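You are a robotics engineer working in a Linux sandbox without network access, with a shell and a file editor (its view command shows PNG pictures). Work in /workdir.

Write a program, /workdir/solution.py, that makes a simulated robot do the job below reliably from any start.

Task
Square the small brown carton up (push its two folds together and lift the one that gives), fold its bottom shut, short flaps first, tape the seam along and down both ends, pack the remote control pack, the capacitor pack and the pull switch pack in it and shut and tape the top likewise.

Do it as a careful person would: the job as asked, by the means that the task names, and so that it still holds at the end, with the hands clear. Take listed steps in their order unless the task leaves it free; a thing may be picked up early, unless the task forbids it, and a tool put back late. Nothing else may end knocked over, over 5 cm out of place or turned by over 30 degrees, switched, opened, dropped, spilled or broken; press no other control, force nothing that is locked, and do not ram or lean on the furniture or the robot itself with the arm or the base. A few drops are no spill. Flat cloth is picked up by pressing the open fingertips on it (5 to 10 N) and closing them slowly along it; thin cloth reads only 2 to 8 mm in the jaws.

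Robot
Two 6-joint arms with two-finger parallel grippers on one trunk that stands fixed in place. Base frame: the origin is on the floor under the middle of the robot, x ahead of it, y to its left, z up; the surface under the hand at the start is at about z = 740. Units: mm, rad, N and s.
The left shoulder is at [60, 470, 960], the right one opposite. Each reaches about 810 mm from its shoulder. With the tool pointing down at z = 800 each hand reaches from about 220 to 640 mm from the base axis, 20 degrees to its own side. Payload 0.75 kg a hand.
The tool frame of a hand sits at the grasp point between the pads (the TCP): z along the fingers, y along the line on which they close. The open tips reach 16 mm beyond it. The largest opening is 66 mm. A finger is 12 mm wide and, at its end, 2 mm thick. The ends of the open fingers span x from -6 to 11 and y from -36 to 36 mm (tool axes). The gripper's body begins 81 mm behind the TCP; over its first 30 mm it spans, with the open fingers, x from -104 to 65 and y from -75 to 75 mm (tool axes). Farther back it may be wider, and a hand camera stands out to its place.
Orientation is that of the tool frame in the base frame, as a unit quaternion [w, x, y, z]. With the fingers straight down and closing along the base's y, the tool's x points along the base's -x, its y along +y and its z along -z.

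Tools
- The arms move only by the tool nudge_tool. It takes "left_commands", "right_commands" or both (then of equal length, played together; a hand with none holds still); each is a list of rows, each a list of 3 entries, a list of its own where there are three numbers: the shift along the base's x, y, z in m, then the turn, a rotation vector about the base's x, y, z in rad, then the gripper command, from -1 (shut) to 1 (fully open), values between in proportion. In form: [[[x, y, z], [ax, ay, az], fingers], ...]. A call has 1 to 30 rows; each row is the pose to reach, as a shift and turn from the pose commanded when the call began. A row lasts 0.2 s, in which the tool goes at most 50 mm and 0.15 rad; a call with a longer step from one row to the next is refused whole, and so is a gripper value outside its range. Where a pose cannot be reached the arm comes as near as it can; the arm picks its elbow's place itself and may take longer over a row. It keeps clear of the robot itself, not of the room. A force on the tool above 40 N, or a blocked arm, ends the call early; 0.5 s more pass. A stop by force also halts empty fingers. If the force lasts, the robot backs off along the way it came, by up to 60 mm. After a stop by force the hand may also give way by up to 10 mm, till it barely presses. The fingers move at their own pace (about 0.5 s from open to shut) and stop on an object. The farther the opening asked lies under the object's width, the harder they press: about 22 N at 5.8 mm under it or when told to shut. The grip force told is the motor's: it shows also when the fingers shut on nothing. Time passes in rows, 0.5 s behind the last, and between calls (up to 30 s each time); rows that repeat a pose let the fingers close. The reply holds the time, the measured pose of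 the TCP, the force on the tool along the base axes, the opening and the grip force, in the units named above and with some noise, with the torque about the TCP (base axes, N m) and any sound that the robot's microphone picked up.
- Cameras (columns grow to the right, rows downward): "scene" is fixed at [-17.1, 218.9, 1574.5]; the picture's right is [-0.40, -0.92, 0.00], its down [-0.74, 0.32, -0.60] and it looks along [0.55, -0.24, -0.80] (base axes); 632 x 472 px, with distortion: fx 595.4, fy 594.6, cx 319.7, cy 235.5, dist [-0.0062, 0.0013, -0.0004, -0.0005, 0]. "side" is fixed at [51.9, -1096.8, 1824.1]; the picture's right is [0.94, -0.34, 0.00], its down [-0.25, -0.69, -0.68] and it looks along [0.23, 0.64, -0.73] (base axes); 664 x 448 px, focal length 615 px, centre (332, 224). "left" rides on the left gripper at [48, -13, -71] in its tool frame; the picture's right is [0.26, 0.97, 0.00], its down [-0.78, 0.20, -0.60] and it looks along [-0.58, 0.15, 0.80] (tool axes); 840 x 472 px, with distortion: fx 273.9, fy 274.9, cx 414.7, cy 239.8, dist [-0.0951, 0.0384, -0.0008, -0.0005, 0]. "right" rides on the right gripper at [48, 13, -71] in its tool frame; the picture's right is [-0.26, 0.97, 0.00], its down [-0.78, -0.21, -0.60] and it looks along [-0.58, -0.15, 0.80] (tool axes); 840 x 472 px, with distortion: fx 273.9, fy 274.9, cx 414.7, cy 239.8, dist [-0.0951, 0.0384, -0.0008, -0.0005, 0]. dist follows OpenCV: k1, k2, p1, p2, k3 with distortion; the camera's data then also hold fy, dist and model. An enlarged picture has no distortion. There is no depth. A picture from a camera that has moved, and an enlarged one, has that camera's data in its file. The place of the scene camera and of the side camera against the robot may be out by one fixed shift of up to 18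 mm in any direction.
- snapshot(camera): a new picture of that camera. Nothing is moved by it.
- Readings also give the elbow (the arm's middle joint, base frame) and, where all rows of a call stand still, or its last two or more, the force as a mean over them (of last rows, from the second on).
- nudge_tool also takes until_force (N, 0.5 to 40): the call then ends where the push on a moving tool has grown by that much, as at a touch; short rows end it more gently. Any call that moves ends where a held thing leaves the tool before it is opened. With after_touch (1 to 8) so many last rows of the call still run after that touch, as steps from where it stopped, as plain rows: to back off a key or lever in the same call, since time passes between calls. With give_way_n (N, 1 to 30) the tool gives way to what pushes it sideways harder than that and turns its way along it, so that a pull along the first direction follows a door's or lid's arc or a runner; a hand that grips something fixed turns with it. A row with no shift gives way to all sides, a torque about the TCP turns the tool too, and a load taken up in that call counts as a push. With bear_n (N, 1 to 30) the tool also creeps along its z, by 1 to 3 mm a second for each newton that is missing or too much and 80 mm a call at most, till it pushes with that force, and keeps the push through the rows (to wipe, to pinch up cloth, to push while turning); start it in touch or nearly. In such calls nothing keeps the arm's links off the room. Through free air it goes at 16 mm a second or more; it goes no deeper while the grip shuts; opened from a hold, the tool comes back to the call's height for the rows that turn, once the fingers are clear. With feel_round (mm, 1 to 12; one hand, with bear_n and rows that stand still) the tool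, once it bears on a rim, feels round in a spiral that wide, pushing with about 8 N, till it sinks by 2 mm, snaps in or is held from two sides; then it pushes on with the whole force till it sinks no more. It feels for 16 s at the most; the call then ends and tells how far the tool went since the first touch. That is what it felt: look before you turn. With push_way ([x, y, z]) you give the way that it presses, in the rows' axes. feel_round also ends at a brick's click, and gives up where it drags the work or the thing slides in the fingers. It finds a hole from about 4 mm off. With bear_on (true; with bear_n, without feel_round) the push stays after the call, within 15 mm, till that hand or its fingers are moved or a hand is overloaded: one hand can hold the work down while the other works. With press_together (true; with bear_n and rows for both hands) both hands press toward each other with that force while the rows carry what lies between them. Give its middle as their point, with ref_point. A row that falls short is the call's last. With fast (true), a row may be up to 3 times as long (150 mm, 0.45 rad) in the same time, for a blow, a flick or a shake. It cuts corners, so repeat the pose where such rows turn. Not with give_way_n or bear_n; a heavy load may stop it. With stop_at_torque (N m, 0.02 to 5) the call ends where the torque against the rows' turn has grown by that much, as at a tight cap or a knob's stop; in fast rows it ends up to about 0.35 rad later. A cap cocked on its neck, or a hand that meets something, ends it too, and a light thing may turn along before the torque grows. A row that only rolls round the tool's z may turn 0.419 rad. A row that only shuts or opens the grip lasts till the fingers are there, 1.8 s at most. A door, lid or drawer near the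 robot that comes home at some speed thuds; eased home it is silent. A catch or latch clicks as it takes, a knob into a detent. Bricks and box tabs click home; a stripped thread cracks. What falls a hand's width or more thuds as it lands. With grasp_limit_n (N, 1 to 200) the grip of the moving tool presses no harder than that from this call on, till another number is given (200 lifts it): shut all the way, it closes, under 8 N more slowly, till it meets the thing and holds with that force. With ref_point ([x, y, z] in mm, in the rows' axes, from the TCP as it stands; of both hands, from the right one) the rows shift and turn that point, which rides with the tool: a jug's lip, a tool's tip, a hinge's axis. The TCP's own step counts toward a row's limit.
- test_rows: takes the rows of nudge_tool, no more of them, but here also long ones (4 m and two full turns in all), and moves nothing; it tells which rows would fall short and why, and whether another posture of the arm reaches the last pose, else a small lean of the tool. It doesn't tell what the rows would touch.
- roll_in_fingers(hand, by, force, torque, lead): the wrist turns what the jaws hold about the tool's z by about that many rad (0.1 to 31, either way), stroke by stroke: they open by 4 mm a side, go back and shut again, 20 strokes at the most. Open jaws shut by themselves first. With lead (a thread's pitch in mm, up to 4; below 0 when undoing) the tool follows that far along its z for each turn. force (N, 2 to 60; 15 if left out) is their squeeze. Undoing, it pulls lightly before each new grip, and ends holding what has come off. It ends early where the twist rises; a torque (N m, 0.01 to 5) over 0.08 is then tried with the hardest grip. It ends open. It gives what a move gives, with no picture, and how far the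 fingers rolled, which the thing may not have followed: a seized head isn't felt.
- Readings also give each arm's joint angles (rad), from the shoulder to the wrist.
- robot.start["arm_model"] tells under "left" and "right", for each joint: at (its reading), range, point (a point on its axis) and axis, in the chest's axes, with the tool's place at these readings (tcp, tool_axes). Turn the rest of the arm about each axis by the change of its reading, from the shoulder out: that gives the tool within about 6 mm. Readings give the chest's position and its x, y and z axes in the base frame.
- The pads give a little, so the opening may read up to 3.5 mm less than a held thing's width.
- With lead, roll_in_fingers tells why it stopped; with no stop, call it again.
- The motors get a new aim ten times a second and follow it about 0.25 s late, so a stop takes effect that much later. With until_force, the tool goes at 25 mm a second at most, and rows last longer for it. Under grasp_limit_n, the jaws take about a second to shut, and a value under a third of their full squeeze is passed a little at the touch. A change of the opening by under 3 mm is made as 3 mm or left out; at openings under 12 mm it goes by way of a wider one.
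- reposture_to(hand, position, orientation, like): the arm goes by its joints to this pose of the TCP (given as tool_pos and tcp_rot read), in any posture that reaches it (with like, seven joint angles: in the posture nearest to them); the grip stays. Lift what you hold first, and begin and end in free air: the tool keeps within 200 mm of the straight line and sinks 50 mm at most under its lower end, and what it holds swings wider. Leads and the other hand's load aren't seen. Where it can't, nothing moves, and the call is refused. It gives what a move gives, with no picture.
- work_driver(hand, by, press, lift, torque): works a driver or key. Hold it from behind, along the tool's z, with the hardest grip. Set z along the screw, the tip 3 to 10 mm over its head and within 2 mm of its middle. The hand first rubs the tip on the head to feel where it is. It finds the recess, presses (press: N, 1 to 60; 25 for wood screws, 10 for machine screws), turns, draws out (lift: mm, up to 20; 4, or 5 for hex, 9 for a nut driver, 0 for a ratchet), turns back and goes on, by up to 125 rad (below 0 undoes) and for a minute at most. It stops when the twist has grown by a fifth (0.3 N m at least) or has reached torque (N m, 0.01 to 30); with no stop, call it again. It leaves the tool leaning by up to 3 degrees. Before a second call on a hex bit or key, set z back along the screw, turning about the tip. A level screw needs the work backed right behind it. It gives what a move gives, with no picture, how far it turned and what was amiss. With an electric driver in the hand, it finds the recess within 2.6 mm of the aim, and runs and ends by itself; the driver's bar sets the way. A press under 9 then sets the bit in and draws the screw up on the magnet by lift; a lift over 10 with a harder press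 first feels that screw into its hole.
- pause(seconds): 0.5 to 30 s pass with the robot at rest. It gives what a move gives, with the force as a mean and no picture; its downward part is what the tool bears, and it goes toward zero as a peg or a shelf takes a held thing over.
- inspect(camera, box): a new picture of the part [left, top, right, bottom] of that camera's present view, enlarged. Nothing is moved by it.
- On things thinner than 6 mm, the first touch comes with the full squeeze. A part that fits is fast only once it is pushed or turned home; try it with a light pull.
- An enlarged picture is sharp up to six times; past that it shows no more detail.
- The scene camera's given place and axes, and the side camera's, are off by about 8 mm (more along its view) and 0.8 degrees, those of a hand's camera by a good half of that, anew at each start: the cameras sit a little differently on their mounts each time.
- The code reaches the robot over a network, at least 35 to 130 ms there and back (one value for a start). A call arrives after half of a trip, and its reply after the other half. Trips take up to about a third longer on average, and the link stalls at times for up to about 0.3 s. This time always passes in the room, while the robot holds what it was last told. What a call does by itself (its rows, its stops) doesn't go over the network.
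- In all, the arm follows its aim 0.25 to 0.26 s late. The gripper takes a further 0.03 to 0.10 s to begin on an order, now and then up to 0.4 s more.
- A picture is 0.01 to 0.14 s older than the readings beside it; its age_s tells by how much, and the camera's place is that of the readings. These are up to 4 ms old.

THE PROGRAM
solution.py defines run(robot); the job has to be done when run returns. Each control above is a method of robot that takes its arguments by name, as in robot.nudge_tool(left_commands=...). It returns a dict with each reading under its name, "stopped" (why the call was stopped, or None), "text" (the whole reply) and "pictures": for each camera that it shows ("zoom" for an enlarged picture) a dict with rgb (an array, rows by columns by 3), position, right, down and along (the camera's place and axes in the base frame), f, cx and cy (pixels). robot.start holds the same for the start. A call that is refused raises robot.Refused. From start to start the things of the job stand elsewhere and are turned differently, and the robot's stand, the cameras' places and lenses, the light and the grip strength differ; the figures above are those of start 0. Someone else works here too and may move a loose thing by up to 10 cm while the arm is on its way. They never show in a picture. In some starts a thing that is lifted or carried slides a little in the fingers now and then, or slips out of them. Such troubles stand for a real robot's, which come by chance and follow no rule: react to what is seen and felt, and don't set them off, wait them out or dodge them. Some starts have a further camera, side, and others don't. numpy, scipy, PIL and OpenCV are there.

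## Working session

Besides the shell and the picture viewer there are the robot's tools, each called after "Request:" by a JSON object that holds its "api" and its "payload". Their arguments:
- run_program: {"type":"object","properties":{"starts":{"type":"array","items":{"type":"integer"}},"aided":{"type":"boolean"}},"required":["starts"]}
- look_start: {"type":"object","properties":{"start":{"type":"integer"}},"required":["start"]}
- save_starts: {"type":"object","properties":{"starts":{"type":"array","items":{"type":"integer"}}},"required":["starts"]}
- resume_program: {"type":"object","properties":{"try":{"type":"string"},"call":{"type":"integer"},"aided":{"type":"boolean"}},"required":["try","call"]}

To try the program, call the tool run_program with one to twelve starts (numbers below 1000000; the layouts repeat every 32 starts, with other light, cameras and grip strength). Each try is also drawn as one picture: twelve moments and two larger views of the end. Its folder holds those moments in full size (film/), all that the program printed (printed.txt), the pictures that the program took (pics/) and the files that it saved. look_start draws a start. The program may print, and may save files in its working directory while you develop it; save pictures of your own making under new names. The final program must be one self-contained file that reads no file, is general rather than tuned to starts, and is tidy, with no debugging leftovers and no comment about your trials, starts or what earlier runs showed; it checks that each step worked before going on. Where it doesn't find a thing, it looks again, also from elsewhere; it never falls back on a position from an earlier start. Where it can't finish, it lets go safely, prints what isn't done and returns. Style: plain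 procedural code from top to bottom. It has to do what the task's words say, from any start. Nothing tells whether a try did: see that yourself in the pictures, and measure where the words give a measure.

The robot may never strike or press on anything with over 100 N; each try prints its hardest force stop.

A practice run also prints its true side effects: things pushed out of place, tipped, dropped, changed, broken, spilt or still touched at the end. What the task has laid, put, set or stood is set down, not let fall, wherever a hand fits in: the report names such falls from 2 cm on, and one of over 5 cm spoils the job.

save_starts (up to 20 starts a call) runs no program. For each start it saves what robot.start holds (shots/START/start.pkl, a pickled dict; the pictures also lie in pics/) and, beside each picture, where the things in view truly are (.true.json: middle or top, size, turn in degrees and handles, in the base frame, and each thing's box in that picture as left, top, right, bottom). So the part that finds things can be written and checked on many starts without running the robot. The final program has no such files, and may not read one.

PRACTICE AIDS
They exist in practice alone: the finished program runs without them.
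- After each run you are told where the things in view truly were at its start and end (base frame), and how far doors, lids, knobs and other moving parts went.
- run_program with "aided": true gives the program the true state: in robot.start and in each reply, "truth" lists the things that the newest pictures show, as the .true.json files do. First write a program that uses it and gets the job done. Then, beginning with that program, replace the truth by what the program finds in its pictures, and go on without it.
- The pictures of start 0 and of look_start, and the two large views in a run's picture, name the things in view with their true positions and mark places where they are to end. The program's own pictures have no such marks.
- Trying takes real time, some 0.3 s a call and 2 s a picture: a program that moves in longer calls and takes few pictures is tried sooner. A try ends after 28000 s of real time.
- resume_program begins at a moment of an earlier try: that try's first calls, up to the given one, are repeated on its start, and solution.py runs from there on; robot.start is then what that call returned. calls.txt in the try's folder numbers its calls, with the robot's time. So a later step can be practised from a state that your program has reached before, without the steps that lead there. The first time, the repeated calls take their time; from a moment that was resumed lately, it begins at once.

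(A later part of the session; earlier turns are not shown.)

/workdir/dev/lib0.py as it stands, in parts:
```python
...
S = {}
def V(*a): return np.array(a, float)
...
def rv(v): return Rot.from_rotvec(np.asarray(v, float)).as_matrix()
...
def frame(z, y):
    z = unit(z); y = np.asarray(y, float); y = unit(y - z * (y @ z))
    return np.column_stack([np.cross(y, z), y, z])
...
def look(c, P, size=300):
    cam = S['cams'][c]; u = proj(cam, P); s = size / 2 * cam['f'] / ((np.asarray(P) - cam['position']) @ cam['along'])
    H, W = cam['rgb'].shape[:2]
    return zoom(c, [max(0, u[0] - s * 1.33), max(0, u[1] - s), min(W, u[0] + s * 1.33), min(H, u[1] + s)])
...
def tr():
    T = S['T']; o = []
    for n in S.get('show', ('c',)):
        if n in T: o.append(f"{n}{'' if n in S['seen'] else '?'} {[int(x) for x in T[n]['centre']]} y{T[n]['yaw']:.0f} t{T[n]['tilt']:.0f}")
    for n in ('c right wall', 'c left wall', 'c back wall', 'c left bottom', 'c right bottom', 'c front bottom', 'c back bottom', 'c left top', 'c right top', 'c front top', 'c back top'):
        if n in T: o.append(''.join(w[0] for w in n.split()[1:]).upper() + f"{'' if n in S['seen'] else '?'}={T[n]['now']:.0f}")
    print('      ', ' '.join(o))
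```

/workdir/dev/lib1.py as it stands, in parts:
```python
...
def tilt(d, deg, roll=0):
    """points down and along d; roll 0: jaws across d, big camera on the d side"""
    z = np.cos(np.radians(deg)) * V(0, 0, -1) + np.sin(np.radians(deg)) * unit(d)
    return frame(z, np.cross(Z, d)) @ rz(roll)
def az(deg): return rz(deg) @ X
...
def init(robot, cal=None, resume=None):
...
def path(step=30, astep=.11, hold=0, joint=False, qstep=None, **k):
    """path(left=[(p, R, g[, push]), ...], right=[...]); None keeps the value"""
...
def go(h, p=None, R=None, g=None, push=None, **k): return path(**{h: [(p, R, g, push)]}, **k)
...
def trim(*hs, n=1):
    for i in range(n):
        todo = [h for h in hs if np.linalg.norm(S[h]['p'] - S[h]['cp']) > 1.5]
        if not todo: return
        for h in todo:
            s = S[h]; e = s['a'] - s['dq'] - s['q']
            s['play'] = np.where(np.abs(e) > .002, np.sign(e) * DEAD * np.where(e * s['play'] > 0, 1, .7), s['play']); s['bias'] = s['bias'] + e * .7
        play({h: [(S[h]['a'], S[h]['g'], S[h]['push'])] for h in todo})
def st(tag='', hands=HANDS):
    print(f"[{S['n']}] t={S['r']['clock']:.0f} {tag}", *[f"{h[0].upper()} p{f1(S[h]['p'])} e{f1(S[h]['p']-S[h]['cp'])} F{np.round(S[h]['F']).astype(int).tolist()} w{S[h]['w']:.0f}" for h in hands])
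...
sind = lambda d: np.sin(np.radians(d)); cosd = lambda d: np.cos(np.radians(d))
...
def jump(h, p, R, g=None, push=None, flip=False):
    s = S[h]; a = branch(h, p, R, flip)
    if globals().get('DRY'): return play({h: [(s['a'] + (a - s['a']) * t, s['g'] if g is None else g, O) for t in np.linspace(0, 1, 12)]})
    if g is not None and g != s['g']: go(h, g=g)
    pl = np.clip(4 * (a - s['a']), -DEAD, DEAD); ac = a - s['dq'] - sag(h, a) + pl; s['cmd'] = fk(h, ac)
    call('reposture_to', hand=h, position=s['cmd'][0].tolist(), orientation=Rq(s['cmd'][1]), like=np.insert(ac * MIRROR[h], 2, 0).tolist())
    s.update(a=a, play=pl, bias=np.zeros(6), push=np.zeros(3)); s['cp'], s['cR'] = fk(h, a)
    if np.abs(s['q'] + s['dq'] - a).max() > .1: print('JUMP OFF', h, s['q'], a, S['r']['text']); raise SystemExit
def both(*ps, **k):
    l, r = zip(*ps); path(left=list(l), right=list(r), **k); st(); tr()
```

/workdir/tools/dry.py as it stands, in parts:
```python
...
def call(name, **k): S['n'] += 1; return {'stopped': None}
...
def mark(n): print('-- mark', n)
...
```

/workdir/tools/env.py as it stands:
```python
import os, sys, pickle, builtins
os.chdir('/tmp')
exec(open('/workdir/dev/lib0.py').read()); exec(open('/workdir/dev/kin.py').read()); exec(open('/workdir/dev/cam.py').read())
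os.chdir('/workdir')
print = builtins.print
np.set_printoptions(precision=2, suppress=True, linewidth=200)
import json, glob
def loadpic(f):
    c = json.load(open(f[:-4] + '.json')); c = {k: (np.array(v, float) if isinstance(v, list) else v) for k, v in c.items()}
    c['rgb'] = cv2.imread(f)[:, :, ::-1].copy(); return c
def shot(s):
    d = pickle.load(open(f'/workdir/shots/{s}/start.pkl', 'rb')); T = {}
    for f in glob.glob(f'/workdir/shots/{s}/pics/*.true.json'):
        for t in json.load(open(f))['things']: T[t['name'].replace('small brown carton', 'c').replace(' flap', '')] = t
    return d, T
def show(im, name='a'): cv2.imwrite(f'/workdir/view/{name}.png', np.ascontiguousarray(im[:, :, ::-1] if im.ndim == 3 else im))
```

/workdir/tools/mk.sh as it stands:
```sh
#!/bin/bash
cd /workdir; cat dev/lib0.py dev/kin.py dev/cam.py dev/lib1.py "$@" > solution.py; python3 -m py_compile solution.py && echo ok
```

Request:
{"api": "resume_program", "payload": {"try": "034_start24", "call": 59, "aided": true}}

```text
start 24: the program ran to its end; ended at 176 s after 18 calls; force stops 1, the hardest at 42 N; side effects: none; picture: runs/036_start24/film.png
truly, at the start (base frame, mm): small brown carton middle [378.0, 115.0, 742.0], turned -90.0 degrees; remote control pack middle [573.0, -40.0, 755.0], turned -91.0 degrees; small brown carton inside top [333.0, 115.0, 818.0], turned -90.0 degrees; capacitor pack middle [573.0, -215.0, 759.0], turned -88.0 degrees; pull switch pack middle [483.0, -225.0, 757.0], turned -91.0 degrees; small brown carton left bottom flap middle [293.0, 150.0, 748.0], turned to 0.0 degrees (shut 90.0, open 0.0); small brown carton left wall middle [378.0, 150.0, 748.0], turned to 2.0 degrees (shut 90.0, open 0.0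); small brown carton front bottom flap middle [289.0, 115.0, 742.0], turned to 0.0 degrees (shut 90.0, open 0.0); small brown carton back bottom flap middle [289.0, -35.0, 751.0], turned to 0.0 degrees (shut 90.0, open 0.0); small brown carton right bottom flap middle [293.0, -70.0, 744.0], turned to -0.0 degrees (shut 90.0, open 0.0); small brown carton back wall middle [378.0, -35.0, 751.0], turned to 178.0 degrees (shut 90.0, open 0.0); small brown carton left top flap middle [463.0, 150.0, 748.0], turned to 0.0 degrees (shut 90.0, open 0.0); small brown carton right wall middle [378.0, -70.0, 744.0], turned to 2.0 degrees (shut 90.0, open 0.0); small brown carton front top flap middle [467.0, 115.0, 742.0], turned to 0.0 degrees (shut 90.0, open 0.0); small brown carton back top flap middle [467.0, -35.0, 751.0], turned to 0.0 degrees (shut 90.0, open 0.0); small brown carton right top flap middle [463.0, -70.0, 744.0], turned to -0.0 degrees (shut 90.0, open 0.0)
truly, at the end (base frame, mm): small brown carton middle [283.0, 95.0, 866.0], turned -129.0 degrees; remote control pack middle [573.0, -40.0, 755.0], turned -91.0 degrees; small brown carton inside top [342.0, 47.0, 911.0], turned -129.0 degrees; capacitor pack middle [573.0, -215.0, 759.0], turned -88.0 degrees; pull switch pack middle [483.0, -225.0, 757.0], turned -91.0 degrees; small brown carton right bottom flap middle [293.0, -16.0, 925.0], turned to 71.8 degrees (shut 90.0, open 0.0); small brown carton left bottom flap middle [385.0, 102.0, 915.0], turned to 86.9 degrees (shut 90.0, open 0.0); small brown carton back bottom flap middle [398.0, -8.0, 955.0], turned to -1.5 degrees (shut 90.0, open 0.0); small brown carton front bottom flap middle [283.0, 94.0, 955.0], turned to 1.4 degrees (shut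 90.0, open 0.0); small brown carton right wall middle [269.0, -43.0, 866.0], turned to 87.4 degrees (shut 90.0, open 0.0); small brown carton left wall middle [411.0, 131.0, 866.0], turned to 87.4 degrees (shut 90.0, open 0.0); small brown carton back wall middle [397.0, -7.0, 866.0], turned to 92.6 degrees (shut 90.0, open 0.0); small brown carton right top flap middle [269.0, -43.0, 782.0], turned to -0.0 degrees (shut 90.0, open 0.0); small brown carton left top flap middle [411.0, 131.0, 782.0], turned to -0.0 degrees (shut 90.0, open 0.0); small brown carton back top flap middle [397.0, -7.0, 778.0], turned to 0.3 degrees (shut 90.0, open 0.0); small brown carton front top flap middle [283.0, 94.0, 778.0], turned to 1.9 degrees (shut 90.0, open 0.0)
truly, parts that move: small brown carton left bottom flap turns from 90 (shut) to 0 (open) degrees: 0 at the start, 0 to 124.4 on the way, 86.9 at the end; small brown carton left wall turns from 90 (shut) to 0 (open) degrees: 2 at the start, 2 to 90.2 on the way, 87.4 at the end; small brown carton front bottom flap turns from 90 (shut) to 0 (open) degrees: 0 at the start, -1.7 to 1.8 on the way, 1.4 at the end; small brown carton back bottom flap turns from 90 (shut) to 0 (open) degrees: 0 at the start, -1.5 to 0 on the way, -1.5 at the end; small brown carton right bottom flap turns from 90 (shut) to 0 (open) degrees: -0 at the start, -0 to 121.7 on the way, 71.8 at the end; small brown carton back wall turns from 90 (shut) to 0 (open) degrees: 178 at the start, 89.8 to 178 on the way, 92.6 at the end; small brown carton left top flap turns from 90 (shut) to 0 (open) degrees: 0 at the start, 0 to 0 on the way, -0 at the end; small brown carton right wall turns from 90 (shut) to 0 (open) degrees: 2 at the start, 2 to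 90.2 on the way, 87.4 at the end
```

```bash
cd /workdir; cat tools/last.sh; tools/last.sh | cut -c1-230
```

```text
#!/bin/bash
cd /workdir; R=$(ls -d runs/* | sort -t/ -k2 -n | tail -1); echo $R; cat $R/log.txt | cut -c1-330; cat $R/printed.txt | tail -15
runs/036_start24
[286.98045475  69.19874298 866.        ] [-0.34202014  0.93969262 -0.        ]
[62] t=131  L p[215.4, 43.1, 1033.7] e[0.4, 0.1, 0.7] F[-2, 8, -4] w43 R p[336.9, -162.8, 1052.7] e[-2.8, -2.0, -0.0] F[5, 4, 1] w0
[64] t=134  L p[215.3, 42.8, 943.7] e[0.3, -0.2, 0.7] F[0, 4, 3] w2 R p[336.1, -163.2, 1052.4] e[-3.6, -2.4, -0.3] F[5, 5, 2] w0
       c [214, 43, 866] y-70 t90 RW=88 LW=88 BW=92 LB=73 RB=72 FB=-0 BB=-1 LT=-0 RT=-0 FT=2 BT=0
[65] t=139  L p[286.2, 93.4, 943.7] e[-0.1, -0.8, -0.3] F[3, -6, 0] w2 R p[335.8, -163.5, 1052.5] e[-3.9, -2.7, -0.2] F[4, 4, 1] w0
       c [284, 93, 866] y-129 t90 RW=88 LW=88 BW=92 LB=73 RB=72 FB=-0 BB=-1 LT=-0 RT=-0 FT=0 BT=0
[67] t=141  L p[288.8, 91.7, 1033.5] e[2.4, -2.6, -0.5] F[0, -1, -3] w42 R p[335.6, -163.6, 1052.5] e[-4.1, -2.8, -0.2] F[4, 4, 1] w0
       c [284, 93, 866] y-129 t90 RW=88 LW=88 BW=92 LB=73 RB=72 FB=-0 BB=-1 LT=-0 RT=-0 FT=0 BT=0
[343.52938065  44.79405805 866.        ] [ 0.62932039  0.77714596 -0.        ]
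MARK a call 67
   TEXT ['stopped in row 18 (left hand): the force on the tool passed its limit at 42 N (the readings are from after the stop); the commanded pose is now the measured one']
[73] t=153  L p[386.7, 88.2, 928.9] e[-0.2, 0.1, 0.2] F[1, 0, 1] w0 R p[307.5, -3.0, 926.6] e[-0.0, -0.1, 0.1] F[-1, -3, -1] w0
       c [284, 94, 866] y-129 t90 RW=88 LW=88 BW=92 LB=91 RB=95 FB=2 BB=-1 LT=-0 RT=-0 FT=1 BT=1
[73] t=153  L p[386.7, 88.2, 928.9] e[-0.2, 0.1, 0.2] F[1, 0, 1] w0 R p[307.5, -3.0, 926.6] e[-0.0, -0.1, 0.1] F[-1, -3, -1] w0
       c [284, 94, 866] y-129 t90 RW=88 LW=88 BW=92 LB=91 RB=95 FB=2 BB=-1 LT=-0 RT=-0 FT=1 BT=1
       c [284, 94, 866] y-129 t90 RW=88 LW=88 BW=92 LB=90 RB=93 FB=2 BB=-1 LT=-0 RT=-0 FT=1 BT=1
[76] t=172  L p[412.4, 128.6, 1017.3] e[1.9, 1.1, 3.6] F[-1, 0, -2] w0 R p[277.4, -38.0, 1013.9] e[0.8, -0.1, 0.2] F[4, 7, 1] w0
       c [283, 95, 866] y-129 t90 RW=87 LW=87 BW=93 LB=87 RB=72 FB=1 BB=-2 LT=-0 RT=-0 FT=2 BT=0
       c [283, 95, 866] y-129 t90 RW=87 LW=87 BW=93 LB=87 RB=72 FB=1 BB=-2 LT=-0 RT=-0 FT=2 BT=0
MARK b call 77
```

```bash
cd /workdir
cat > dev/boxlib.py <<'EOF'
def carton():
    T = S['T']; f = T['c']; c = V(*f['centre']); u = az(f['yaw']); t = -u if u[1] < 0 else u; k = np.cross(Z, t)
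    return c - k*76.6, t, k
def longpt(c, t, sg, ang, r, up=0, s=0):
    """point on the outer face of a long flap; sg +1 = left"""
    k = np.cross(Z, t)
    return c + t*s + k*sg*76.6 + Z*50.5 + r*(Z*cosd(ang) - k*sg*sind(ang)) + (3 + up)*(Z*sind(ang) + k*sg*cosd(ang))
EOF
cat > dev/e18.py <<'EOF'
def run(robot):
    init(robot, resume='/workdir/runs/036_start24/b.pkl'); T = S['T']
    c, t, k = carton(); print(c, t)
    RL = tilt(-k, 35, 0); RR = tilt(az(100), 38, 0)
    def L(ang, r=55, up=0): return (longpt(c, t, 1, ang, r, up) - RL @ V(0, 0, 16), RL, -1)
    def Rr(ang, r=55, up=0): return (longpt(c, t, -1, ang, r, up, 20) - RR @ V(0, 0, 16), RR, -1)
    path(left=[(S['left']['cp'] + Z*40,)], right=[(S['right']['cp'] + V(0, -80, 40),)])
    jump('left', *L(0, 110, 40)); jump('right', *Rr(0, 110, 40))
    both((L(0, 55, 25), Rr(0, 55, 25))); trim('left', 'right')
    for a in (10, 20, 30, 45, 60, 75, 90): go('left', *L(a), step=8); st(a, ['left']); tr()
    look('side', c, 400)
    for a in (20, 45, 70, 90): go('right', *Rr(a), step=8); st(a, ['right']); tr()
    look('side', c, 400); mark('a')
    for a in (96, 102): both((L(a), Rr(a)), step=4)
    call('pause', seconds=10); tr()
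    both(*[(L(a), Rr(a)) for a in (90, 70, 50, 30, 15)], step=10); call('pause', seconds=3); tr(); mark('b')
EOF
python3 tools/dry.py dev/boxlib.py dev/e18.py;  tools/mk.sh dev/boxlib.py dev/e18.py
```

```text
[342.53  46.79 866.  ] [ 0.63  0.78 -0.  ]
L7 n3 gap 156 | l tab 195 D 553..566 J4 -15>-15 J5 94..99 J6 -90>-92 | r tab 205 D 462..485 J4 -3>-2 J5 70..73 J6 -167>-171 
L8 n12 gap 137 | l tab 195 D 375..566 J4 -15>23 J5 50..99 J6 -92>-43 
L8 n12 gap 105 | r tab 189 D 462..576 J4 -2>34 J5 73..78 J6 -171>-63 
L150 n2 gap 147 | l tab 217 D 353..363 J4 25>27 J5 39..44 J6 -45>-47 | r tab 190 D 552..563 J4 34>35 J5 68..72 J6 -66>-69 
L10 n5 gap 113 | l tab 213 D 358..379 J4 27>25 J5 39..39 J6 -47>-43 
L10 n2 gap 104 | l tab 212 D 382..385 J4 25>25 J5 38..38 J6 -43>-42 
L10 n2 gap 95 | l tab 211 D 388..390 J4 24>24 J5 38..38 J6 -42>-41 
L10 n2 gap 84 | l tab 210 D 393..396 J4 24>24 J5 36..37 J6 -41>-41 
L10 n2 gap 78 | l tab 208 D 398..399 J4 24>25 J5 35..36 J6 -41>-41 
L10 n2 gap 77 | l tab 206 D 399..400 J4 25>26 J5 33..34 J6 -42>-42 
L10 n2 gap 72 | l tab 191 D 397..398 J4 26>27 J5 31..32 J6 -43>-44 
L12 n6 gap 38 | r tab 190 D 546..551 J4 35>34 J5 64..67 J6 -68>-65 
L12 n3 gap 23 | r tab 190 D 540..544 J4 34>34 J5 60..63 J6 -65>-65 
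L12 n3 gap 4 | r tab 190 D 534..538 J4 35>35 J5 57..59 J6 -65>-65 
L12 n3 gap 1 | r tab 189 D 529..532 J4 35>36 J5 54..56 J6 -66>-67 
-- mark a
L150 n2 gap 1 | l tab 186 D 395..396 J4 28>28 J5 30..30 J6 -44>-45 | r tab 185 D 527..528 J4 36>36 J5 54..54 J6 -67>-68 
L150 n2 gap 1 | l tab 180 D 392..394 J4 29>29 J5 29..29 J6 -45>-46 | r tab 179 D 526..527 J4 37>37 J5 53..53 J6 -68>-68 
L150 n10 gap 1 | l tab 186 D 382..400 J4 28>25 J5 30..38 J6 -45>-42 | r tab 185 D 527..546 J4 36>34 J5 54..64 J6 -68>-66 
-- mark b
ok
```

```bash
cd /workdir; sed -i 's/RL = tilt(-k, 35, 0); RR = tilt(az(100), 38, 0)/RL = tilt(-k, 30, 180); RR = tilt(az(100), 38, 180)/' dev/e18.py; python3 tools/dry.py dev/boxlib.py dev/e18.py | tail -9;  tools/mk.sh dev/boxlib.py dev/e18.py
```

```text
L12 n6 gap 73 | r tab 190 D 546..551 J4 35>34 J5 64..67 J6 112>115 
L12 n3 gap 56 | r tab 190 D 540..544 J4 34>34 J5 60..63 J6 115>115 
L12 n3 gap 49 | r tab 190 D 534..538 J4 35>35 J5 57..59 J6 115>115 
L12 n3 gap 41 | r tab 188 D 529..532 J4 35>36 J5 54..56 J6 114>113 
-- mark a
L150 n2 gap 41 | l tab 185 D 412..413 J4 19>20 J5 36..36 J6 144>144 | r tab 182 D 527..528 J4 36>36 J5 54..54 J6 113>112 
L150 n2 gap 41 | l tab 180 D 409..411 J4 20>20 J5 35..35 J6 143>143 | r tab 177 D 526..527 J4 37>37 J5 53..53 J6 112>112 
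L150 n10 gap 41 | l tab 185 D 399..417 J4 20>18 J5 36..44 J6 144>144 | r tab 182 D 527..546 J4 36>34 J5 54..64 J6 112>114 
-- mark b
ok
```

Request:
{"api": "resume_program", "payload": {"try": "036_start24", "call": 77, "aided": true}}

```text
start 24: the program ran to its end; ended at 238 s after 31 calls; force stops 1, the hardest at 42 N; side effects: spares carton is still touched; spares carton front bottom is still touched; spares carton back bottom is still touched; picture: runs/037_start24/film.png
truly, at the start (base frame, mm): small brown carton middle [378.0, 115.0, 742.0], turned -90.0 degrees; remote control pack middle [573.0, -40.0, 755.0], turned -91.0 degrees; small brown carton inside top [333.0, 115.0, 818.0], turned -90.0 degrees; capacitor pack middle [573.0, -215.0, 759.0], turned -88.0 degrees; pull switch pack middle [483.0, -225.0, 757.0], turned -91.0 degrees; small brown carton left bottom flap middle [293.0, 150.0, 748.0], turned to 0.0 degrees (shut 90.0, open 0.0); small brown carton left wall middle [378.0, 150.0, 748.0], turned to 2.0 degrees (shut 90.0, open 0.0); small brown carton front bottom flap middle [289.0, 115.0, 742.0], turned to 0.0 degrees (shut 90.0, open 0.0); small brown carton back bottom flap middle [289.0, -35.0, 751.0], turned to 0.0 degrees (shut 90.0, open 0.0); small brown carton right bottom flap middle [293.0, -70.0, 744.0], turned to -0.0 degrees (shut 90.0, open 0.0); small brown carton back wall middle [378.0, -35.0, 751.0], turned to 178.0 degrees (shut 90.0, open 0.0); small brown carton left top flap middle [463.0, 150.0, 748.0], turned to 0.0 degrees (shut 90.0, open 0.0); small brown carton right wall middle [378.0, -70.0, 744.0], turned to 2.0 degrees (shut 90.0, open 0.0); small brown carton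 front top flap middle [467.0, 115.0, 742.0], turned to 0.0 degrees (shut 90.0, open 0.0); small brown carton back top flap middle [467.0, -35.0, 751.0], turned to 0.0 degrees (shut 90.0, open 0.0); small brown carton right top flap middle [463.0, -70.0, 744.0], turned to -0.0 degrees (shut 90.0, open 0.0)
truly, at the end (base frame, mm): small brown carton middle [300.0, 38.0, 867.0], turned -117.0 degrees; remote control pack middle [573.0, -40.0, 755.0], turned -91.0 degrees; small brown carton inside top [369.0, 4.0, 911.0], turned -117.0 degrees; capacitor pack middle [573.0, -215.0, 759.0], turned -88.0 degrees; pull switch pack middle [483.0, -225.0, 757.0], turned -91.0 degrees; small brown carton back bottom flap middle [435.0, -29.0, 956.0], turned to 4.7 degrees (shut 90.0, open 0.0); small brown carton front bottom flap middle [301.0, 38.0, 955.0], turned to 1.5 degrees (shut 90.0, open 0.0); small brown carton back wall middle [438.0, -31.0, 867.0], turned to 90.1 degrees (shut 90.0, open 0.0); small brown carton left bottom flap middle [403.0, 71.0, 924.0], turned to 73.5 degrees (shut 90.0, open 0.0); small brown carton right bottom flap middle [335.0, -64.0, 925.0], turned to 71.7 degrees (shut 90.0, open 0.0); small brown carton left wall middle [419.0, 104.0, 867.0], turned to 89.9 degrees (shut 90.0, open 0.0); small brown carton front top flap middle [302.0, 38.0, 778.0], turned to 1.5 degrees (shut 90.0, open 0.0); small brown carton right wall middle [319.0, -96.0, 867.0], turned to 89.9 degrees (shut 90.0, open 0.0); small brown carton back top flap middle [438.0, -31.0, 778.0], turned to -0.5 degrees (shut 90.0, open 0.0); small brown carton left top flap middle [420.0, 103.0, 782.0], turned to -0.0 degrees (shut 90.0, open 0.0); small brown carton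 right top flap middle [319.0, -96.0, 782.0], turned to -0.0 degrees (shut 90.0, open 0.0)
truly, parts that move: small brown carton left bottom flap turns from 90 (shut) to 0 (open) degrees: 0 at the start, 0 to 91.6 on the way, 73.5 at the end; small brown carton left wall turns from 90 (shut) to 0 (open) degrees: 2 at the start, 2 to 90.2 on the way, 89.9 at the end; small brown carton front bottom flap turns from 90 (shut) to 0 (open) degrees: 0 at the start, -1.5 to 4.9 on the way, 1.5 at the end; small brown carton back bottom flap turns from 90 (shut) to 0 (open) degrees: 0 at the start, -1.5 to 9.5 on the way, 4.7 at the end; small brown carton right bottom flap turns from 90 (shut) to 0 (open) degrees: -0 at the start, -0 to 95.5 on the way, 71.7 at the end; small brown carton back wall turns from 90 (shut) to 0 (open) degrees: 178 at the start, 89.8 to 178 on the way, 90.1 at the end; small brown carton left top flap turns from 90 (shut) to 0 (open) degrees: 0 at the start, 0 to 0 on the way, -0 at the end; small brown carton right wall turns from 90 (shut) to 0 (open) degrees: 2 at the start, 2 to 90.2 on the way, 89.9 at the end
```

```bash
cd /workdir; tools/last.sh | sed 's/LW=[0-9]* BW=[0-9]* //' | cut -c1-200
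```

```text
runs/037_start24
[342.52938065  46.79405805 866.        ] [ 0.62932039  0.77714596 -0.        ]
[81] t=186  L p[253.9, 117.2, 984.6] e[-1.1, -0.4, -0.8] F[0, 0, 2] w0 R p[436.1, -12.8, 980.1] e[-2.0, 0.4, -4.0] F[9, 8, 1] w0
       c [283, 95, 866] y-129 t90 RW=87 LB=87 RB=72 FB=1 BB=-2 LT=-0 RT=-0 FT=2 BT=0
[83] t=189 10 L p[280.7, 95.5, 985.0] e[-1.2, -0.4, -0.1] F[-2, 4, -2] w0
       c [293, 87, 867] y-129 t90 RW=88 LB=81 RB=72 FB=1 BB=-2 LT=-0 RT=-0 FT=1 BT=0
[84] t=190 20 L p[287.1, 89.0, 982.8] e[-2.1, -1.0, -0.3] F[-3, 4, -1] w0
       c [293, 72, 866] y-125 t90 RW=88 LB=81 RB=72 FB=1 BB=0 LT=-0 RT=-0 FT=1 BT=0
[85] t=191 30 L p[292.5, 82.5, 978.9] e[-3.6, -1.9, -0.6] F[-5, 6, 0] w0
       c [294, 59, 866] y-122 t90 RW=88 LB=77 RB=72 FB=2 BB=2 LT=-0 RT=-0 FT=1 BT=0
[86] t=192 45 L p[300.0, 74.5, 970.0] e[-5.3, -2.3, -1.4] F[-5, 6, -1] w0
       c [301, 52, 866] y-122 t90 RW=89 LB=74 RB=72 FB=4 BB=5 LT=-0 RT=-0 FT=1 BT=0
[87] t=193 60 L p[306.2, 69.4, 958.9] e[-6.5, -1.6, -1.6] F[-6, 7, 0] w0
       c [307, 44, 866] y-122 t90 RW=90 LB=73 RB=72 FB=5 BB=8 LT=-0 RT=-0 FT=0 BT=0
[88] t=194 75 L p[308.5, 63.5, 945.9] e[-9.0, -3.6, -1.6] F[-8, 7, 0] w0
       c [311, 38, 866] y-121 t89 RW=90 LB=73 RB=72 FB=5 BB=9 LT=-0 RT=-0 FT=-0 BT=0
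[89] t=195 90 L p[309.3, 62.6, 931.2] e[-10.2, -2.8, -2.2] F[-5, 3, 3] w0
       c [313, 36, 866] y-121 t89 RW=90 LB=73 RB=72 FB=3 BB=9 LT=-0 RT=-0 FT=-1 BT=0
[91] t=197 20 R p[456.4, -23.4, 990.9] e[52.5, -37.9, 9.1] F[17, 0, 6] w0
       c [313, 36, 866] y-119 t88 RW=90 LB=74 RB=72 FB=2 BB=9 LT=-0 RT=-0 FT=-1 BT=0
[92] t=199 45 R p[454.7, -18.7, 989.3] e[66.9, -46.2, 19.2] F[17, -4, 10] w0
       c [311, 37, 866] y-118 t89 RW=90 LB=74 RB=72 FB=2 BB=10 LT=-0 RT=-0 FT=3 BT=0
   TEXT ['stopped in row 3 (right hand): the arm was blocked; the commanded pose is now the measured one']
[94] t=201 70 R p[460.2, -23.2, 984.5] e[1.9, -2.4, 0.1] F[-1, -1, -1] w0
       c [309, 37, 866] y-117 t90 RW=89 LB=74 RB=72 FB=2 BB=5 LT=-0 RT=-0 FT=1 BT=0
   TEXT ['stopped in row 15 (right hand): the arm was blocked (hand on something outside); the commanded pose is now the measured one']
[96] t=205 90 R p[461.8, -21.0, 959.5] e[2.0, -1.5, 0.0] F[1, 0, 0] w0
       c [303, 39, 866] y-117 t89 RW=89 LB=74 RB=72 FB=2 BB=4 LT=-0 RT=-0 FT=4 BT=-1
MARK a call 97
   TEXT ['stopped in row 25 (right hand): the arm was blocked (hand on something outside); the commanded pose is now the measured one']
[100] t=212  L p[294.2, 60.4, 926.4] e[-0.2, 0.1, 0.2] F[0, 0, 0] w0 R p[460.9, -21.0, 949.2] e[1.5, -1.7, -0.0] F[-4, -3, -1] w0
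       c [301, 39, 866] y-117 t90 RW=90 LB=74 RB=72 FB=2 BB=4 LT=-0 RT=-0 FT=4 BT=-1
   TEXT ['stopped in row 23 (right hand): the arm was blocked (hand on something outside); the commanded pose is now the measured one']
[103] t=219  L p[296.6, 58.4, 926.2] e[-0.1, -0.1, 0.2] F[1, 2, -1] w0 R p[463.1, -22.1, 948.7] e[1.6, -1.5, 0.3] F[-2, -2, 0] w0
       c [303, 37, 866] y-117 t90 RW=90 LB=74 RB=72 FB=2 BB=6 LT=-0 RT=-0 FT=-0 BT=0
       c [303, 37, 867] y-117 t90 RW=90 LB=74 RB=72 FB=2 BB=4 LT=-0 RT=-0 FT=-0 BT=0
   TEXT ['stopped in row 12 (right hand): the arm was blocked (hand on something outside); the commanded pose is now the measured one']
[107] t=234  L p[293.9, 59.9, 927.0] e[-0.4, -0.0, 0.4] F[0, 0, -1] w0 R p[460.3, -20.1, 947.4] e[0.8, -0.9, -0.6] F[-2, -2, 0] w0
       c [300, 39, 866] y-117 t90 RW=90 LB=74 RB=72 FB=2 BB=6 LT=-0 RT=-0 FT=2 BT=-0
       c [300, 38, 867] y-117 t90 RW=90 LB=74 RB=72 FB=2 BB=5 LT=-0 RT=-0 FT=2 BT=-0
MARK b call 108
```

```bash
cd /workdir; cat > dev/e18.py <<'EOF'
def run(robot):
    init(robot, resume='/workdir/runs/036_start24/b.pkl'); T = S['T']
    c, t, k = carton(); print(c, t)
    RL = tilt(-k, 30, 180); RR = tilt(az(100), 38, 180)
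    def L(ang, r=55, up=0): return (longpt(c, t, 1, ang, r, up) - RL @ V(0, 0, 16), RL, -1)
    def Rr(ang, r=55, up=0): return (longpt(c, t, -1, ang, r, up+2, 0) - RR @ V(0, 0, 16), RR, -1)
    path(left=[(S['left']['cp'] + Z*40,)], right=[(S['right']['cp'] + V(0, -80, 40),)])
    jump('left', *L(0, 110, 40)); jump('right', *Rr(0, 110, 40))
    both((L(0, 55, 25), Rr(0, 55, 25))); trim('left', 'right')
    for a in (5, 15, 25, 35, 45, 60, 75, 90):
        both((L(a), Rr(a)), step=6)
        if a - T['c front bottom']['now'] > 32: look('side', c, 400); return
    look('side', c, 400); mark('a')
    for a in (96, 102): both((L(a), Rr(a)), step=4)
    call('pause', seconds=10); tr()
    both(*[(L(a), Rr(a)) for a in (90, 70, 50, 30, 15)], step=10); call('pause', seconds=3); tr(); mark('b')
EOF
tools/mk.sh dev/boxlib.py dev/e18.py
```

```text
ok
```

Request:
{"api": "resume_program", "payload": {"try": "036_start24", "call": 77, "aided": true}}

```text
start 24: the program ran to its end; ended at 193 s after 11 calls; force stops 0; side effects: spares carton back bottom is still touched; spares carton front bottom is still touched; picture: runs/038_start24/film.png
truly, at the start (base frame, mm): small brown carton middle [378.0, 115.0, 742.0], turned -90.0 degrees; remote control pack middle [573.0, -40.0, 755.0], turned -91.0 degrees; small brown carton inside top [333.0, 115.0, 818.0], turned -90.0 degrees; capacitor pack middle [573.0, -215.0, 759.0], turned -88.0 degrees; pull switch pack middle [483.0, -225.0, 757.0], turned -91.0 degrees; small brown carton left bottom flap middle [293.0, 150.0, 748.0], turned to 0.0 degrees (shut 90.0, open 0.0); small brown carton left wall middle [378.0, 150.0, 748.0], turned to 2.0 degrees (shut 90.0, open 0.0); small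 brown carton front bottom flap middle [289.0, 115.0, 742.0], turned to 0.0 degrees (shut 90.0, open 0.0); small brown carton back bottom flap middle [289.0, -35.0, 751.0], turned to 0.0 degrees (shut 90.0, open 0.0); small brown carton right bottom flap middle [293.0, -70.0, 744.0], turned to -0.0 degrees (shut 90.0, open 0.0); small brown carton back wall middle [378.0, -35.0, 751.0], turned to 178.0 degrees (shut 90.0, open 0.0); small brown carton left top flap middle [463.0, 150.0, 748.0], turned to 0.0 degrees (shut 90.0, open 0.0); small brown carton right wall middle [378.0, -70.0, 744.0], turned to 2.0 degrees (shut 90.0, open 0.0); small brown carton front top flap middle [467.0, 115.0, 742.0], turned to 0.0 degrees (shut 90.0, open 0.0); small brown carton back top flap middle [467.0, -35.0, 751.0], turned to 0.0 degrees (shut 90.0, open 0.0); small brown carton right top flap middle [463.0, -70.0, 744.0], turned to -0.0 degrees (shut 90.0, open 0.0)
truly, at the end (base frame, mm): small brown carton middle [292.0, 62.0, 866.0], turned -121.0 degrees; remote control pack middle [573.0, -40.0, 755.0], turned -91.0 degrees; small brown carton inside top [358.0, 23.0, 911.0], turned -121.0 degrees; capacitor pack middle [573.0, -215.0, 759.0], turned -88.0 degrees; pull switch pack middle [483.0, -225.0, 757.0], turned -91.0 degrees; small brown carton front bottom flap middle [297.0, 59.0, 955.0], turned to 9.4 degrees (shut 90.0, open 0.0); small brown carton back bottom flap middle [419.0, -14.0, 955.0], turned to 8.6 degrees (shut 90.0, open 0.0); small brown carton back wall middle [424.0, -17.0, 866.0], turned to 90.2 degrees (shut 90.0, open 0.0); small brown carton right bottom flap middle [319.0, -42.0, 925.0], turned to 72.1 degrees (shut 90.0, open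 0.0); small brown carton left bottom flap middle [396.0, 87.0, 924.0], turned to 74.3 degrees (shut 90.0, open 0.0); small brown carton left wall middle [415.0, 119.0, 866.0], turned to 89.8 degrees (shut 90.0, open 0.0); small brown carton right wall middle [301.0, -74.0, 866.0], turned to 89.8 degrees (shut 90.0, open 0.0); small brown carton front top flap middle [291.0, 62.0, 778.0], turned to -1.0 degrees (shut 90.0, open 0.0); small brown carton back top flap middle [421.0, -15.0, 778.0], turned to 4.4 degrees (shut 90.0, open 0.0); small brown carton left top flap middle [415.0, 119.0, 781.0], turned to -0.0 degrees (shut 90.0, open 0.0); small brown carton right top flap middle [301.0, -73.0, 781.0], turned to -0.0 degrees (shut 90.0, open 0.0)
truly, parts that move: small brown carton left bottom flap turns from 90 (shut) to 0 (open) degrees: 0 at the start, 0 to 86.9 on the way, 74.3 at the end; small brown carton left wall turns from 90 (shut) to 0 (open) degrees: 2 at the start, 2 to 89.8 on the way, 89.8 at the end; small brown carton front bottom flap turns from 90 (shut) to 0 (open) degrees: 0 at the start, 0 to 9.9 on the way, 9.4 at the end; small brown carton back bottom flap turns from 90 (shut) to 0 (open) degrees: 0 at the start, -1.5 to 8.6 on the way, 8.6 at the end; small brown carton right bottom flap turns from 90 (shut) to 0 (open) degrees: -0 at the start, -0 to 72.1 on the way, 72.1 at the end; small brown carton back wall turns from 90 (shut) to 0 (open) degrees: 178 at the start, 90.2 to 178 on the way, 90.2 at the end; small brown carton left top flap turns from 90 (shut) to 0 (open) degrees: 0 at the start, 0 to 0 on the way, -0 at the end; small brown carton right wall turns from 90 (shut) to 0 (open) degrees: 2 at the start, 2 to 89.8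 on the way, 89.8 at the end
```

```bash
cd /workdir; tools/last.sh | sed 's/LW=[0-9]* BW=[0-9]* //' | cut -c1-200
```

```text
runs/038_start24
[342.52938065  46.79405805 866.        ] [ 0.62932039  0.77714596 -0.        ]
[81] t=186  L p[253.4, 117.4, 984.5] e[-1.7, -0.2, -0.8] F[0, -1, 3] w0 R p[425.2, -29.8, 984.7] e[-1.8, 0.2, 0.6] F[2, 2, 3] w0
       c [283, 95, 866] y-129 t90 RW=87 LB=87 RB=72 FB=1 BB=-2 LT=-0 RT=-0 FT=2 BT=0
[83] t=189  L p[275.7, 99.1, 983.7] e[-2.5, 0.2, -1.7] F[-4, 6, 0] w0 R p[413.9, -18.0, 980.2] e[10.0, -6.7, -4.1] F[10, 5, 1] w0
       c [283, 89, 867] y-128 t90 RW=88 LB=80 RB=72 FB=4 BB=2 LT=-0 RT=-0 FT=1 BT=0
[84] t=190  L p[281.4, 90.0, 984.4] e[-4.2, -2.9, 0.2] F[-6, 8, -1] w0 R p[414.9, -16.6, 979.9] e[18.4, -11.4, -3.7] F[11, 4, 1] w0
       c [283, 81, 866] y-126 t90 RW=89 LB=76 RB=72 FB=9 BB=7 LT=-0 RT=-0 FT=1 BT=0
[85] t=191  L p[282.3, 83.7, 979.7] e[-10.4, -3.4, -1.7] F[-11, 10, 0] w0 R p[417.7, -17.4, 980.0] e[28.5, -18.1, -1.1] F[14, 2, 2] w0
       c [286, 77, 866] y-125 t90 RW=90 LB=76 RB=72 FB=10 BB=8 LT=-0 RT=-0 FT=1 BT=1
[86] t=192  L p[284.1, 76.3, 975.3] e[-15.3, -5.4, -1.9] F[-12, 12, 1] w0 R p[422.3, -20.3, 979.8] e[39.8, -26.5, 2.8] F[14, 0, 4] w0
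       c [288, 69, 866] y-123 t90 RW=90 LB=76 RB=72 FB=10 BB=8 LT=-0 RT=-0 FT=0 BT=3
[87] t=193  L p[286.5, 68.7, 970.9] e[-18.8, -8.2, -0.5] F[-15, 12, 4] w0 R p[427.0, -21.6, 979.6] e[50.7, -32.7, 8.1] F[14, -4, 6] w0
       c [292, 62, 866] y-121 t90 RW=90 LB=75 RB=72 FB=10 BB=8 LT=-0 RT=-0 FT=-1 BT=4
```

```bash
cd /workdir
cat > dev/e19.py <<'EOF'
def run(robot):
    init(robot, resume='/workdir/runs/036_start24/a.pkl'); T = S['T']
    c, t, k = carton()
    def tip(sg, ang, r, up=0):
        P = c + t*sg*110 + Z*47.5 + r*(Z*cosd(ang) - t*sg*sind(ang)) + (3 + up)*(Z*sind(ang) + t*sg*cosd(ang))
        R = tilt(-t*sg, 15, -90); P = P - R[:, 0]*12; R = rv(np.cross(R[:, 0], Z)*np.radians(-7)) @ R
        return (P - R @ V(0, 0, 16), R, -1)
    for h, sg in (('left', 1), ('right', -1)): jump(h, *tip(sg, 60, 45, 60)); print((S[h]['cR'] @ V(-90, 0, -111)).round(), (S[h]['cR'] @ V(58, 0, -82)).round() @ np.column_stack([t, k, Z]))
    both([tip(sg, 60, 42) for sg in (1, -1)]); trim('left', 'right')
    for top, wait in ((135, 0), (148, 10), (148, 20), (148, 30)):
        both(*[[tip(sg, a, 42) for sg in (1, -1)] for a in np.linspace(70, top, 7)], step=12)
        if wait: call('pause', seconds=wait); tr()
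        both(*[[tip(sg, a, 42) for sg in (1, -1)] for a in np.linspace(top, 60, 5)], step=15, hold=3)
    both([tip(sg, 60, 45, 60) for sg in (1, -1)])
    call('pause', seconds=20); tr(); mark('b')
EOF
python3 tools/dry.py dev/boxlib.py dev/e19.py | head -8; tools/mk.sh dev/boxlib.py dev/e19.py
```

```text
L8 n12 gap 99 | l tab 197 D 517..531 J4 0>-15 J5 81..90 J6 71>3 
[ 77. -26. 117.] [21.31 67.44 72.  ]
L8 n12 gap 103 | r tab 202 D 481..491 J4 17>4 J5 67..81 J6 -159>-78 
[-77.  26. 117.] [-21.31 -67.44  72.  ]
L150 n3 gap 49 | l tab 196 D 509..523 J4 -15>-16 J5 71..78 J6 3>3 | r tab 197 D 491..492 J4 4>4 J5 60..64 J6 -78>-79 
L150 n7 gap 34 | l tab 162 D 493..507 J4 -16>-17 J5 63..70 J6 2>5 | r tab 162 D 473..493 J4 4>5 J5 51..59 J6 -79>-80 
L150 n8 gap 34 | l tab 162 D 493..509 J4 -17>-16 J5 63..71 J6 5>3 | r tab 162 D 473..493 J4 5>4 J5 51..60 J6 -80>-79 
L150 n7 gap 34 | l tab 156 D 491..507 J4 -16>-17 J5 62..70 J6 2>7 | r tab 156 D 464..493 J4 4>5 J5 49..59 J6 -79>-80 
ok
```

Request:
{"api": "resume_program", "payload": {"try": "036_start24", "call": 67, "aided": true}}

```text
start 24: the program ran to its end; ended at 251 s after 17 calls; force stops 0; side effects: none; picture: runs/039_start24/film.png
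truly, at the start (base frame, mm): small brown carton middle [378.0, 115.0, 742.0], turned -90.0 degrees; remote control pack middle [573.0, -40.0, 755.0], turned -91.0 degrees; small brown carton inside top [333.0, 115.0, 818.0], turned -90.0 degrees; capacitor pack middle [573.0, -215.0, 759.0], turned -88.0 degrees; pull switch pack middle [483.0, -225.0, 757.0], turned -91.0 degrees; small brown carton left bottom flap middle [293.0, 150.0, 748.0], turned to 0.0 degrees (shut 90.0, open 0.0); small brown carton left wall middle [378.0, 150.0, 748.0], turned to 2.0 degrees (shut 90.0, open 0.0); small brown carton front bottom flap middle [289.0, 115.0, 742.0], turned to 0.0 degrees (shut 90.0, open 0.0); small brown carton back bottom flap middle [289.0, -35.0, 751.0], turned to 0.0 degrees (shut 90.0, open 0.0); small brown carton right bottom flap middle [293.0, -70.0, 744.0], turned to -0.0 degrees (shut 90.0, open 0.0); small brown carton back wall middle [378.0, -35.0, 751.0], turned to 178.0 degrees (shut 90.0, open 0.0); small brown carton left top flap middle [463.0, 150.0, 748.0], turned to 0.0 degrees (shut 90.0, open 0.0); small brown carton right wall middle [378.0, -70.0, 744.0], turned to 2.0 degrees (shut 90.0, open 0.0); small brown carton front top flap middle [467.0, 115.0, 742.0], turned to 0.0 degrees (shut 90.0, open 0.0); small brown carton back top flap middle [467.0, -35.0, 751.0], turned to 0.0 degrees (shut 90.0, open 0.0); small brown carton right top flap middle [463.0, -70.0, 744.0], turned to -0.0 degrees (shut 90.0, open 0.0)
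truly, at the end (base frame, mm): small brown carton middle [286.0, 94.0, 866.0], turned -129.0 degrees; remote control pack middle [573.0, -40.0, 755.0], turned -91.0 degrees; small brown carton inside top [345.0, 45.0, 911.0], turned -129.0 degrees; capacitor pack middle [573.0, -215.0, 759.0], turned -88.0 degrees; pull switch pack middle [483.0, -225.0, 757.0], turned -91.0 degrees; small brown carton right bottom flap middle [298.0, -16.0, 913.0], turned to 90.0 degrees (shut 90.0, open 0.0); small brown carton left bottom flap middle [389.0, 101.0, 917.0], turned to 85.1 degrees (shut 90.0, open 0.0); small brown carton front bottom flap middle [286.0, 94.0, 955.0], turned to -0.3 degrees (shut 90.0, open 0.0); small brown carton right wall middle [273.0, -44.0, 866.0], turned to 87.4 degrees (shut 90.0, open 0.0); small brown carton back bottom flap middle [401.0, -9.0, 955.0], turned to -1.4 degrees (shut 90.0, open 0.0); small brown carton left wall middle [414.0, 129.0, 866.0], turned to 87.4 degrees (shut 90.0, open 0.0); small brown carton back wall middle [401.0, -8.0, 866.0], turned to 92.6 degrees (shut 90.0, open 0.0); small brown carton right top flap middle [272.0, -44.0, 782.0], turned to -0.0 degrees (shut 90.0, open 0.0); small brown carton left top flap middle [414.0, 129.0, 782.0], turned to -0.0 degrees (shut 90.0, open 0.0); small brown carton front top flap middle [286.0, 94.0, 778.0], turned to 0.2 degrees (shut 90.0, open 0.0); small brown carton back top flap middle [400.0, -8.0, 778.0], turned to 1.1 degrees (shut 90.0, open 0.0)
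truly, parts that move: small brown carton left bottom flap turns from 90 (shut) to 0 (open) degrees: 0 at the start, 0 to 140.5 on the way, 85.1 at the end; small brown carton left wall turns from 90 (shut) to 0 (open) degrees: 2 at the start, 2 to 88.2 on the way, 87.4 at the end; small brown carton front bottom flap turns from 90 (shut) to 0 (open) degrees: 0 at the start, -1.5 to 0 on the way, -0.3 at the end; small brown carton back bottom flap turns from 90 (shut) to 0 (open) degrees: 0 at the start, -1.5 to 0 on the way, -1.4 at the end; small brown carton right bottom flap turns from 90 (shut) to 0 (open) degrees: -0 at the start, -0 to 140.3 on the way, 90 at the end; small brown carton back wall turns from 90 (shut) to 0 (open) degrees: 178 at the start, 91.8 to 178 on the way, 92.6 at the end; small brown carton left top flap turns from 90 (shut) to 0 (open) degrees: 0 at the start, 0 to 0 on the way, -0 at the end; small brown carton right wall turns from 90 (shut) to 0 (open) degrees: 2 at the start, 2 to 88.2 on the way, 87.4 at the end
```

```bash
cd /workdir; tools/last.sh | sed 's/LW=[0-9]* BW=[0-9]* //' | cut -c1-200
```

```text
runs/039_start24
[ 77. -26. 117.] [21.30811648 67.43859557 72.        ]
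[-77.  26. 117.] [-21.30811648 -67.43859557  72.        ]
[71] t=147  L p[400.9, 99.3, 953.2] e[-0.4, -0.7, 0.7] F[1, -2, 2] w0 R p[285.9, -9.4, 953.0] e[0.2, 1.1, 0.6] F[-3, -5, -1] w0
       c [284, 93, 866] y-129 t90 RW=88 LB=73 RB=72 FB=-0 BB=-1 LT=-0 RT=-0 FT=0 BT=0
[72] t=149  L p[400.1, 97.7, 904.9] e[-3.1, -4.7, 3.6] F[0, -2, 5] w0 R p[284.5, -10.8, 904.9] e[0.7, 2.0, 3.6] F[5, 10, 1] w0
       c [285, 93, 866] y-129 t90 RW=88 LB=124 RB=128 FB=-0 BB=-1 LT=-0 RT=-0 FT=0 BT=1
[73] t=152  L p[399.4, 100.3, 951.4] e[-1.9, 0.3, -1.1] F[1, -2, -2] w0 R p[285.8, -13.7, 948.6] e[-0.0, -3.2, -3.9] F[2, 4, -3] w0
       c [285, 93, 866] y-129 t90 RW=88 LB=74 RB=74 FB=-0 BB=-1 LT=-0 RT=-0 FT=0 BT=1
[74] t=154  L p[403.0, 100.4, 900.1] e[-4.6, -7.4, 5.3] F[0, -1, 5] w0 R p[281.3, -16.9, 898.1] e[1.8, 1.4, 3.3] F[6, 9, 2] w0
       c [285, 92, 866] y-129 t90 RW=88 LB=133 RB=140 FB=-0 BB=-1 LT=-0 RT=-0 FT=0 BT=1
       c [285, 92, 866] y-129 t90 RW=88 LB=137 RB=140 FB=-0 BB=-1 LT=-0 RT=-0 FT=0 BT=1
[76] t=167  L p[400.7, 99.5, 950.4] e[-0.6, -0.5, -2.0] F[1, -1, -3] w0 R p[287.7, -11.0, 949.7] e[1.9, -0.6, -2.8] F[2, 4, -2] w0
       c [285, 93, 866] y-129 t90 RW=88 LB=83 RB=85 FB=-0 BB=-1 LT=-0 RT=-0 FT=1 BT=1
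[77] t=169  L p[401.6, 101.4, 899.5] e[-6.0, -6.4, 4.7] F[1, -3, 4] w0 R p[281.2, -15.7, 897.4] e[1.7, 2.6, 2.6] F[5, 8, 0] w0
       c [285, 93, 866] y-129 t90 RW=88 LB=133 RB=140 FB=-0 BB=-1 LT=-0 RT=-0 FT=0 BT=1
       c [285, 93, 866] y-129 t90 RW=87 LB=138 RB=140 FB=-0 BB=-1 LT=-0 RT=-0 FT=0 BT=1
[79] t=193  L p[400.6, 100.3, 951.6] e[-0.7, 0.3, -0.9] F[0, -1, -3] w0 R p[285.3, -12.8, 949.9] e[-0.5, -2.4, -2.5] F[1, 2, -2] w0
       c [285, 93, 866] y-129 t90 RW=87 LB=84 RB=85 FB=-0 BB=-1 LT=-0 RT=-0 FT=0 BT=1
[80] t=195  L p[403.2, 102.2, 898.6] e[-4.4, -5.6, 3.8] F[-1, -2, 5] w0 R p[280.0, -15.7, 898.7] e[0.6, 2.6, 3.9] F[5, 9, 0] w0
       c [285, 93, 866] y-129 t90 RW=88 LB=136 RB=139 FB=-0 BB=-1 LT=-0 RT=-0 FT=0 BT=1
       c [285, 93, 866] y-129 t90 RW=88 LB=140 RB=139 FB=-0 BB=-1 LT=-0 RT=-0 FT=0 BT=1
[82] t=229  L p[400.7, 100.4, 951.1] e[-0.6, 0.4, -1.4] F[0, -1, -4] w0 R p[287.3, -9.9, 951.3] e[1.5, 0.5, -1.2] F[3, 6, 0] w0
       c [286, 94, 866] y-129 t90 RW=87 LB=85 RB=90 FB=-0 BB=-1 LT=-0 RT=-0 FT=0 BT=1
[83] t=230  L p[420.3, 120.6, 1005.1] e[1.7, -0.7, -0.8] F[0, 0, -2] w0 R p[268.7, -30.7, 1005.0] e[0.1, 1.0, -0.9] F[3, 5, 0] w0
       c [286, 94, 866] y-129 t90 RW=87 LB=85 RB=90 FB=-0 BB=-1 LT=-0 RT=-0 FT=0 BT=1
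       c [286, 94, 866] y-129 t90 RW=87 LB=85 RB=90 FB=-0 BB=-1 LT=-0 RT=-0 FT=0 BT=1
MARK b call 84
```

```bash
cd /workdir
sed -i 's#036_start24/b.pkl#039_start24/b.pkl#' dev/e18.py; tools/mk.sh dev/boxlib.py dev/e18.py
```

```text
ok
```

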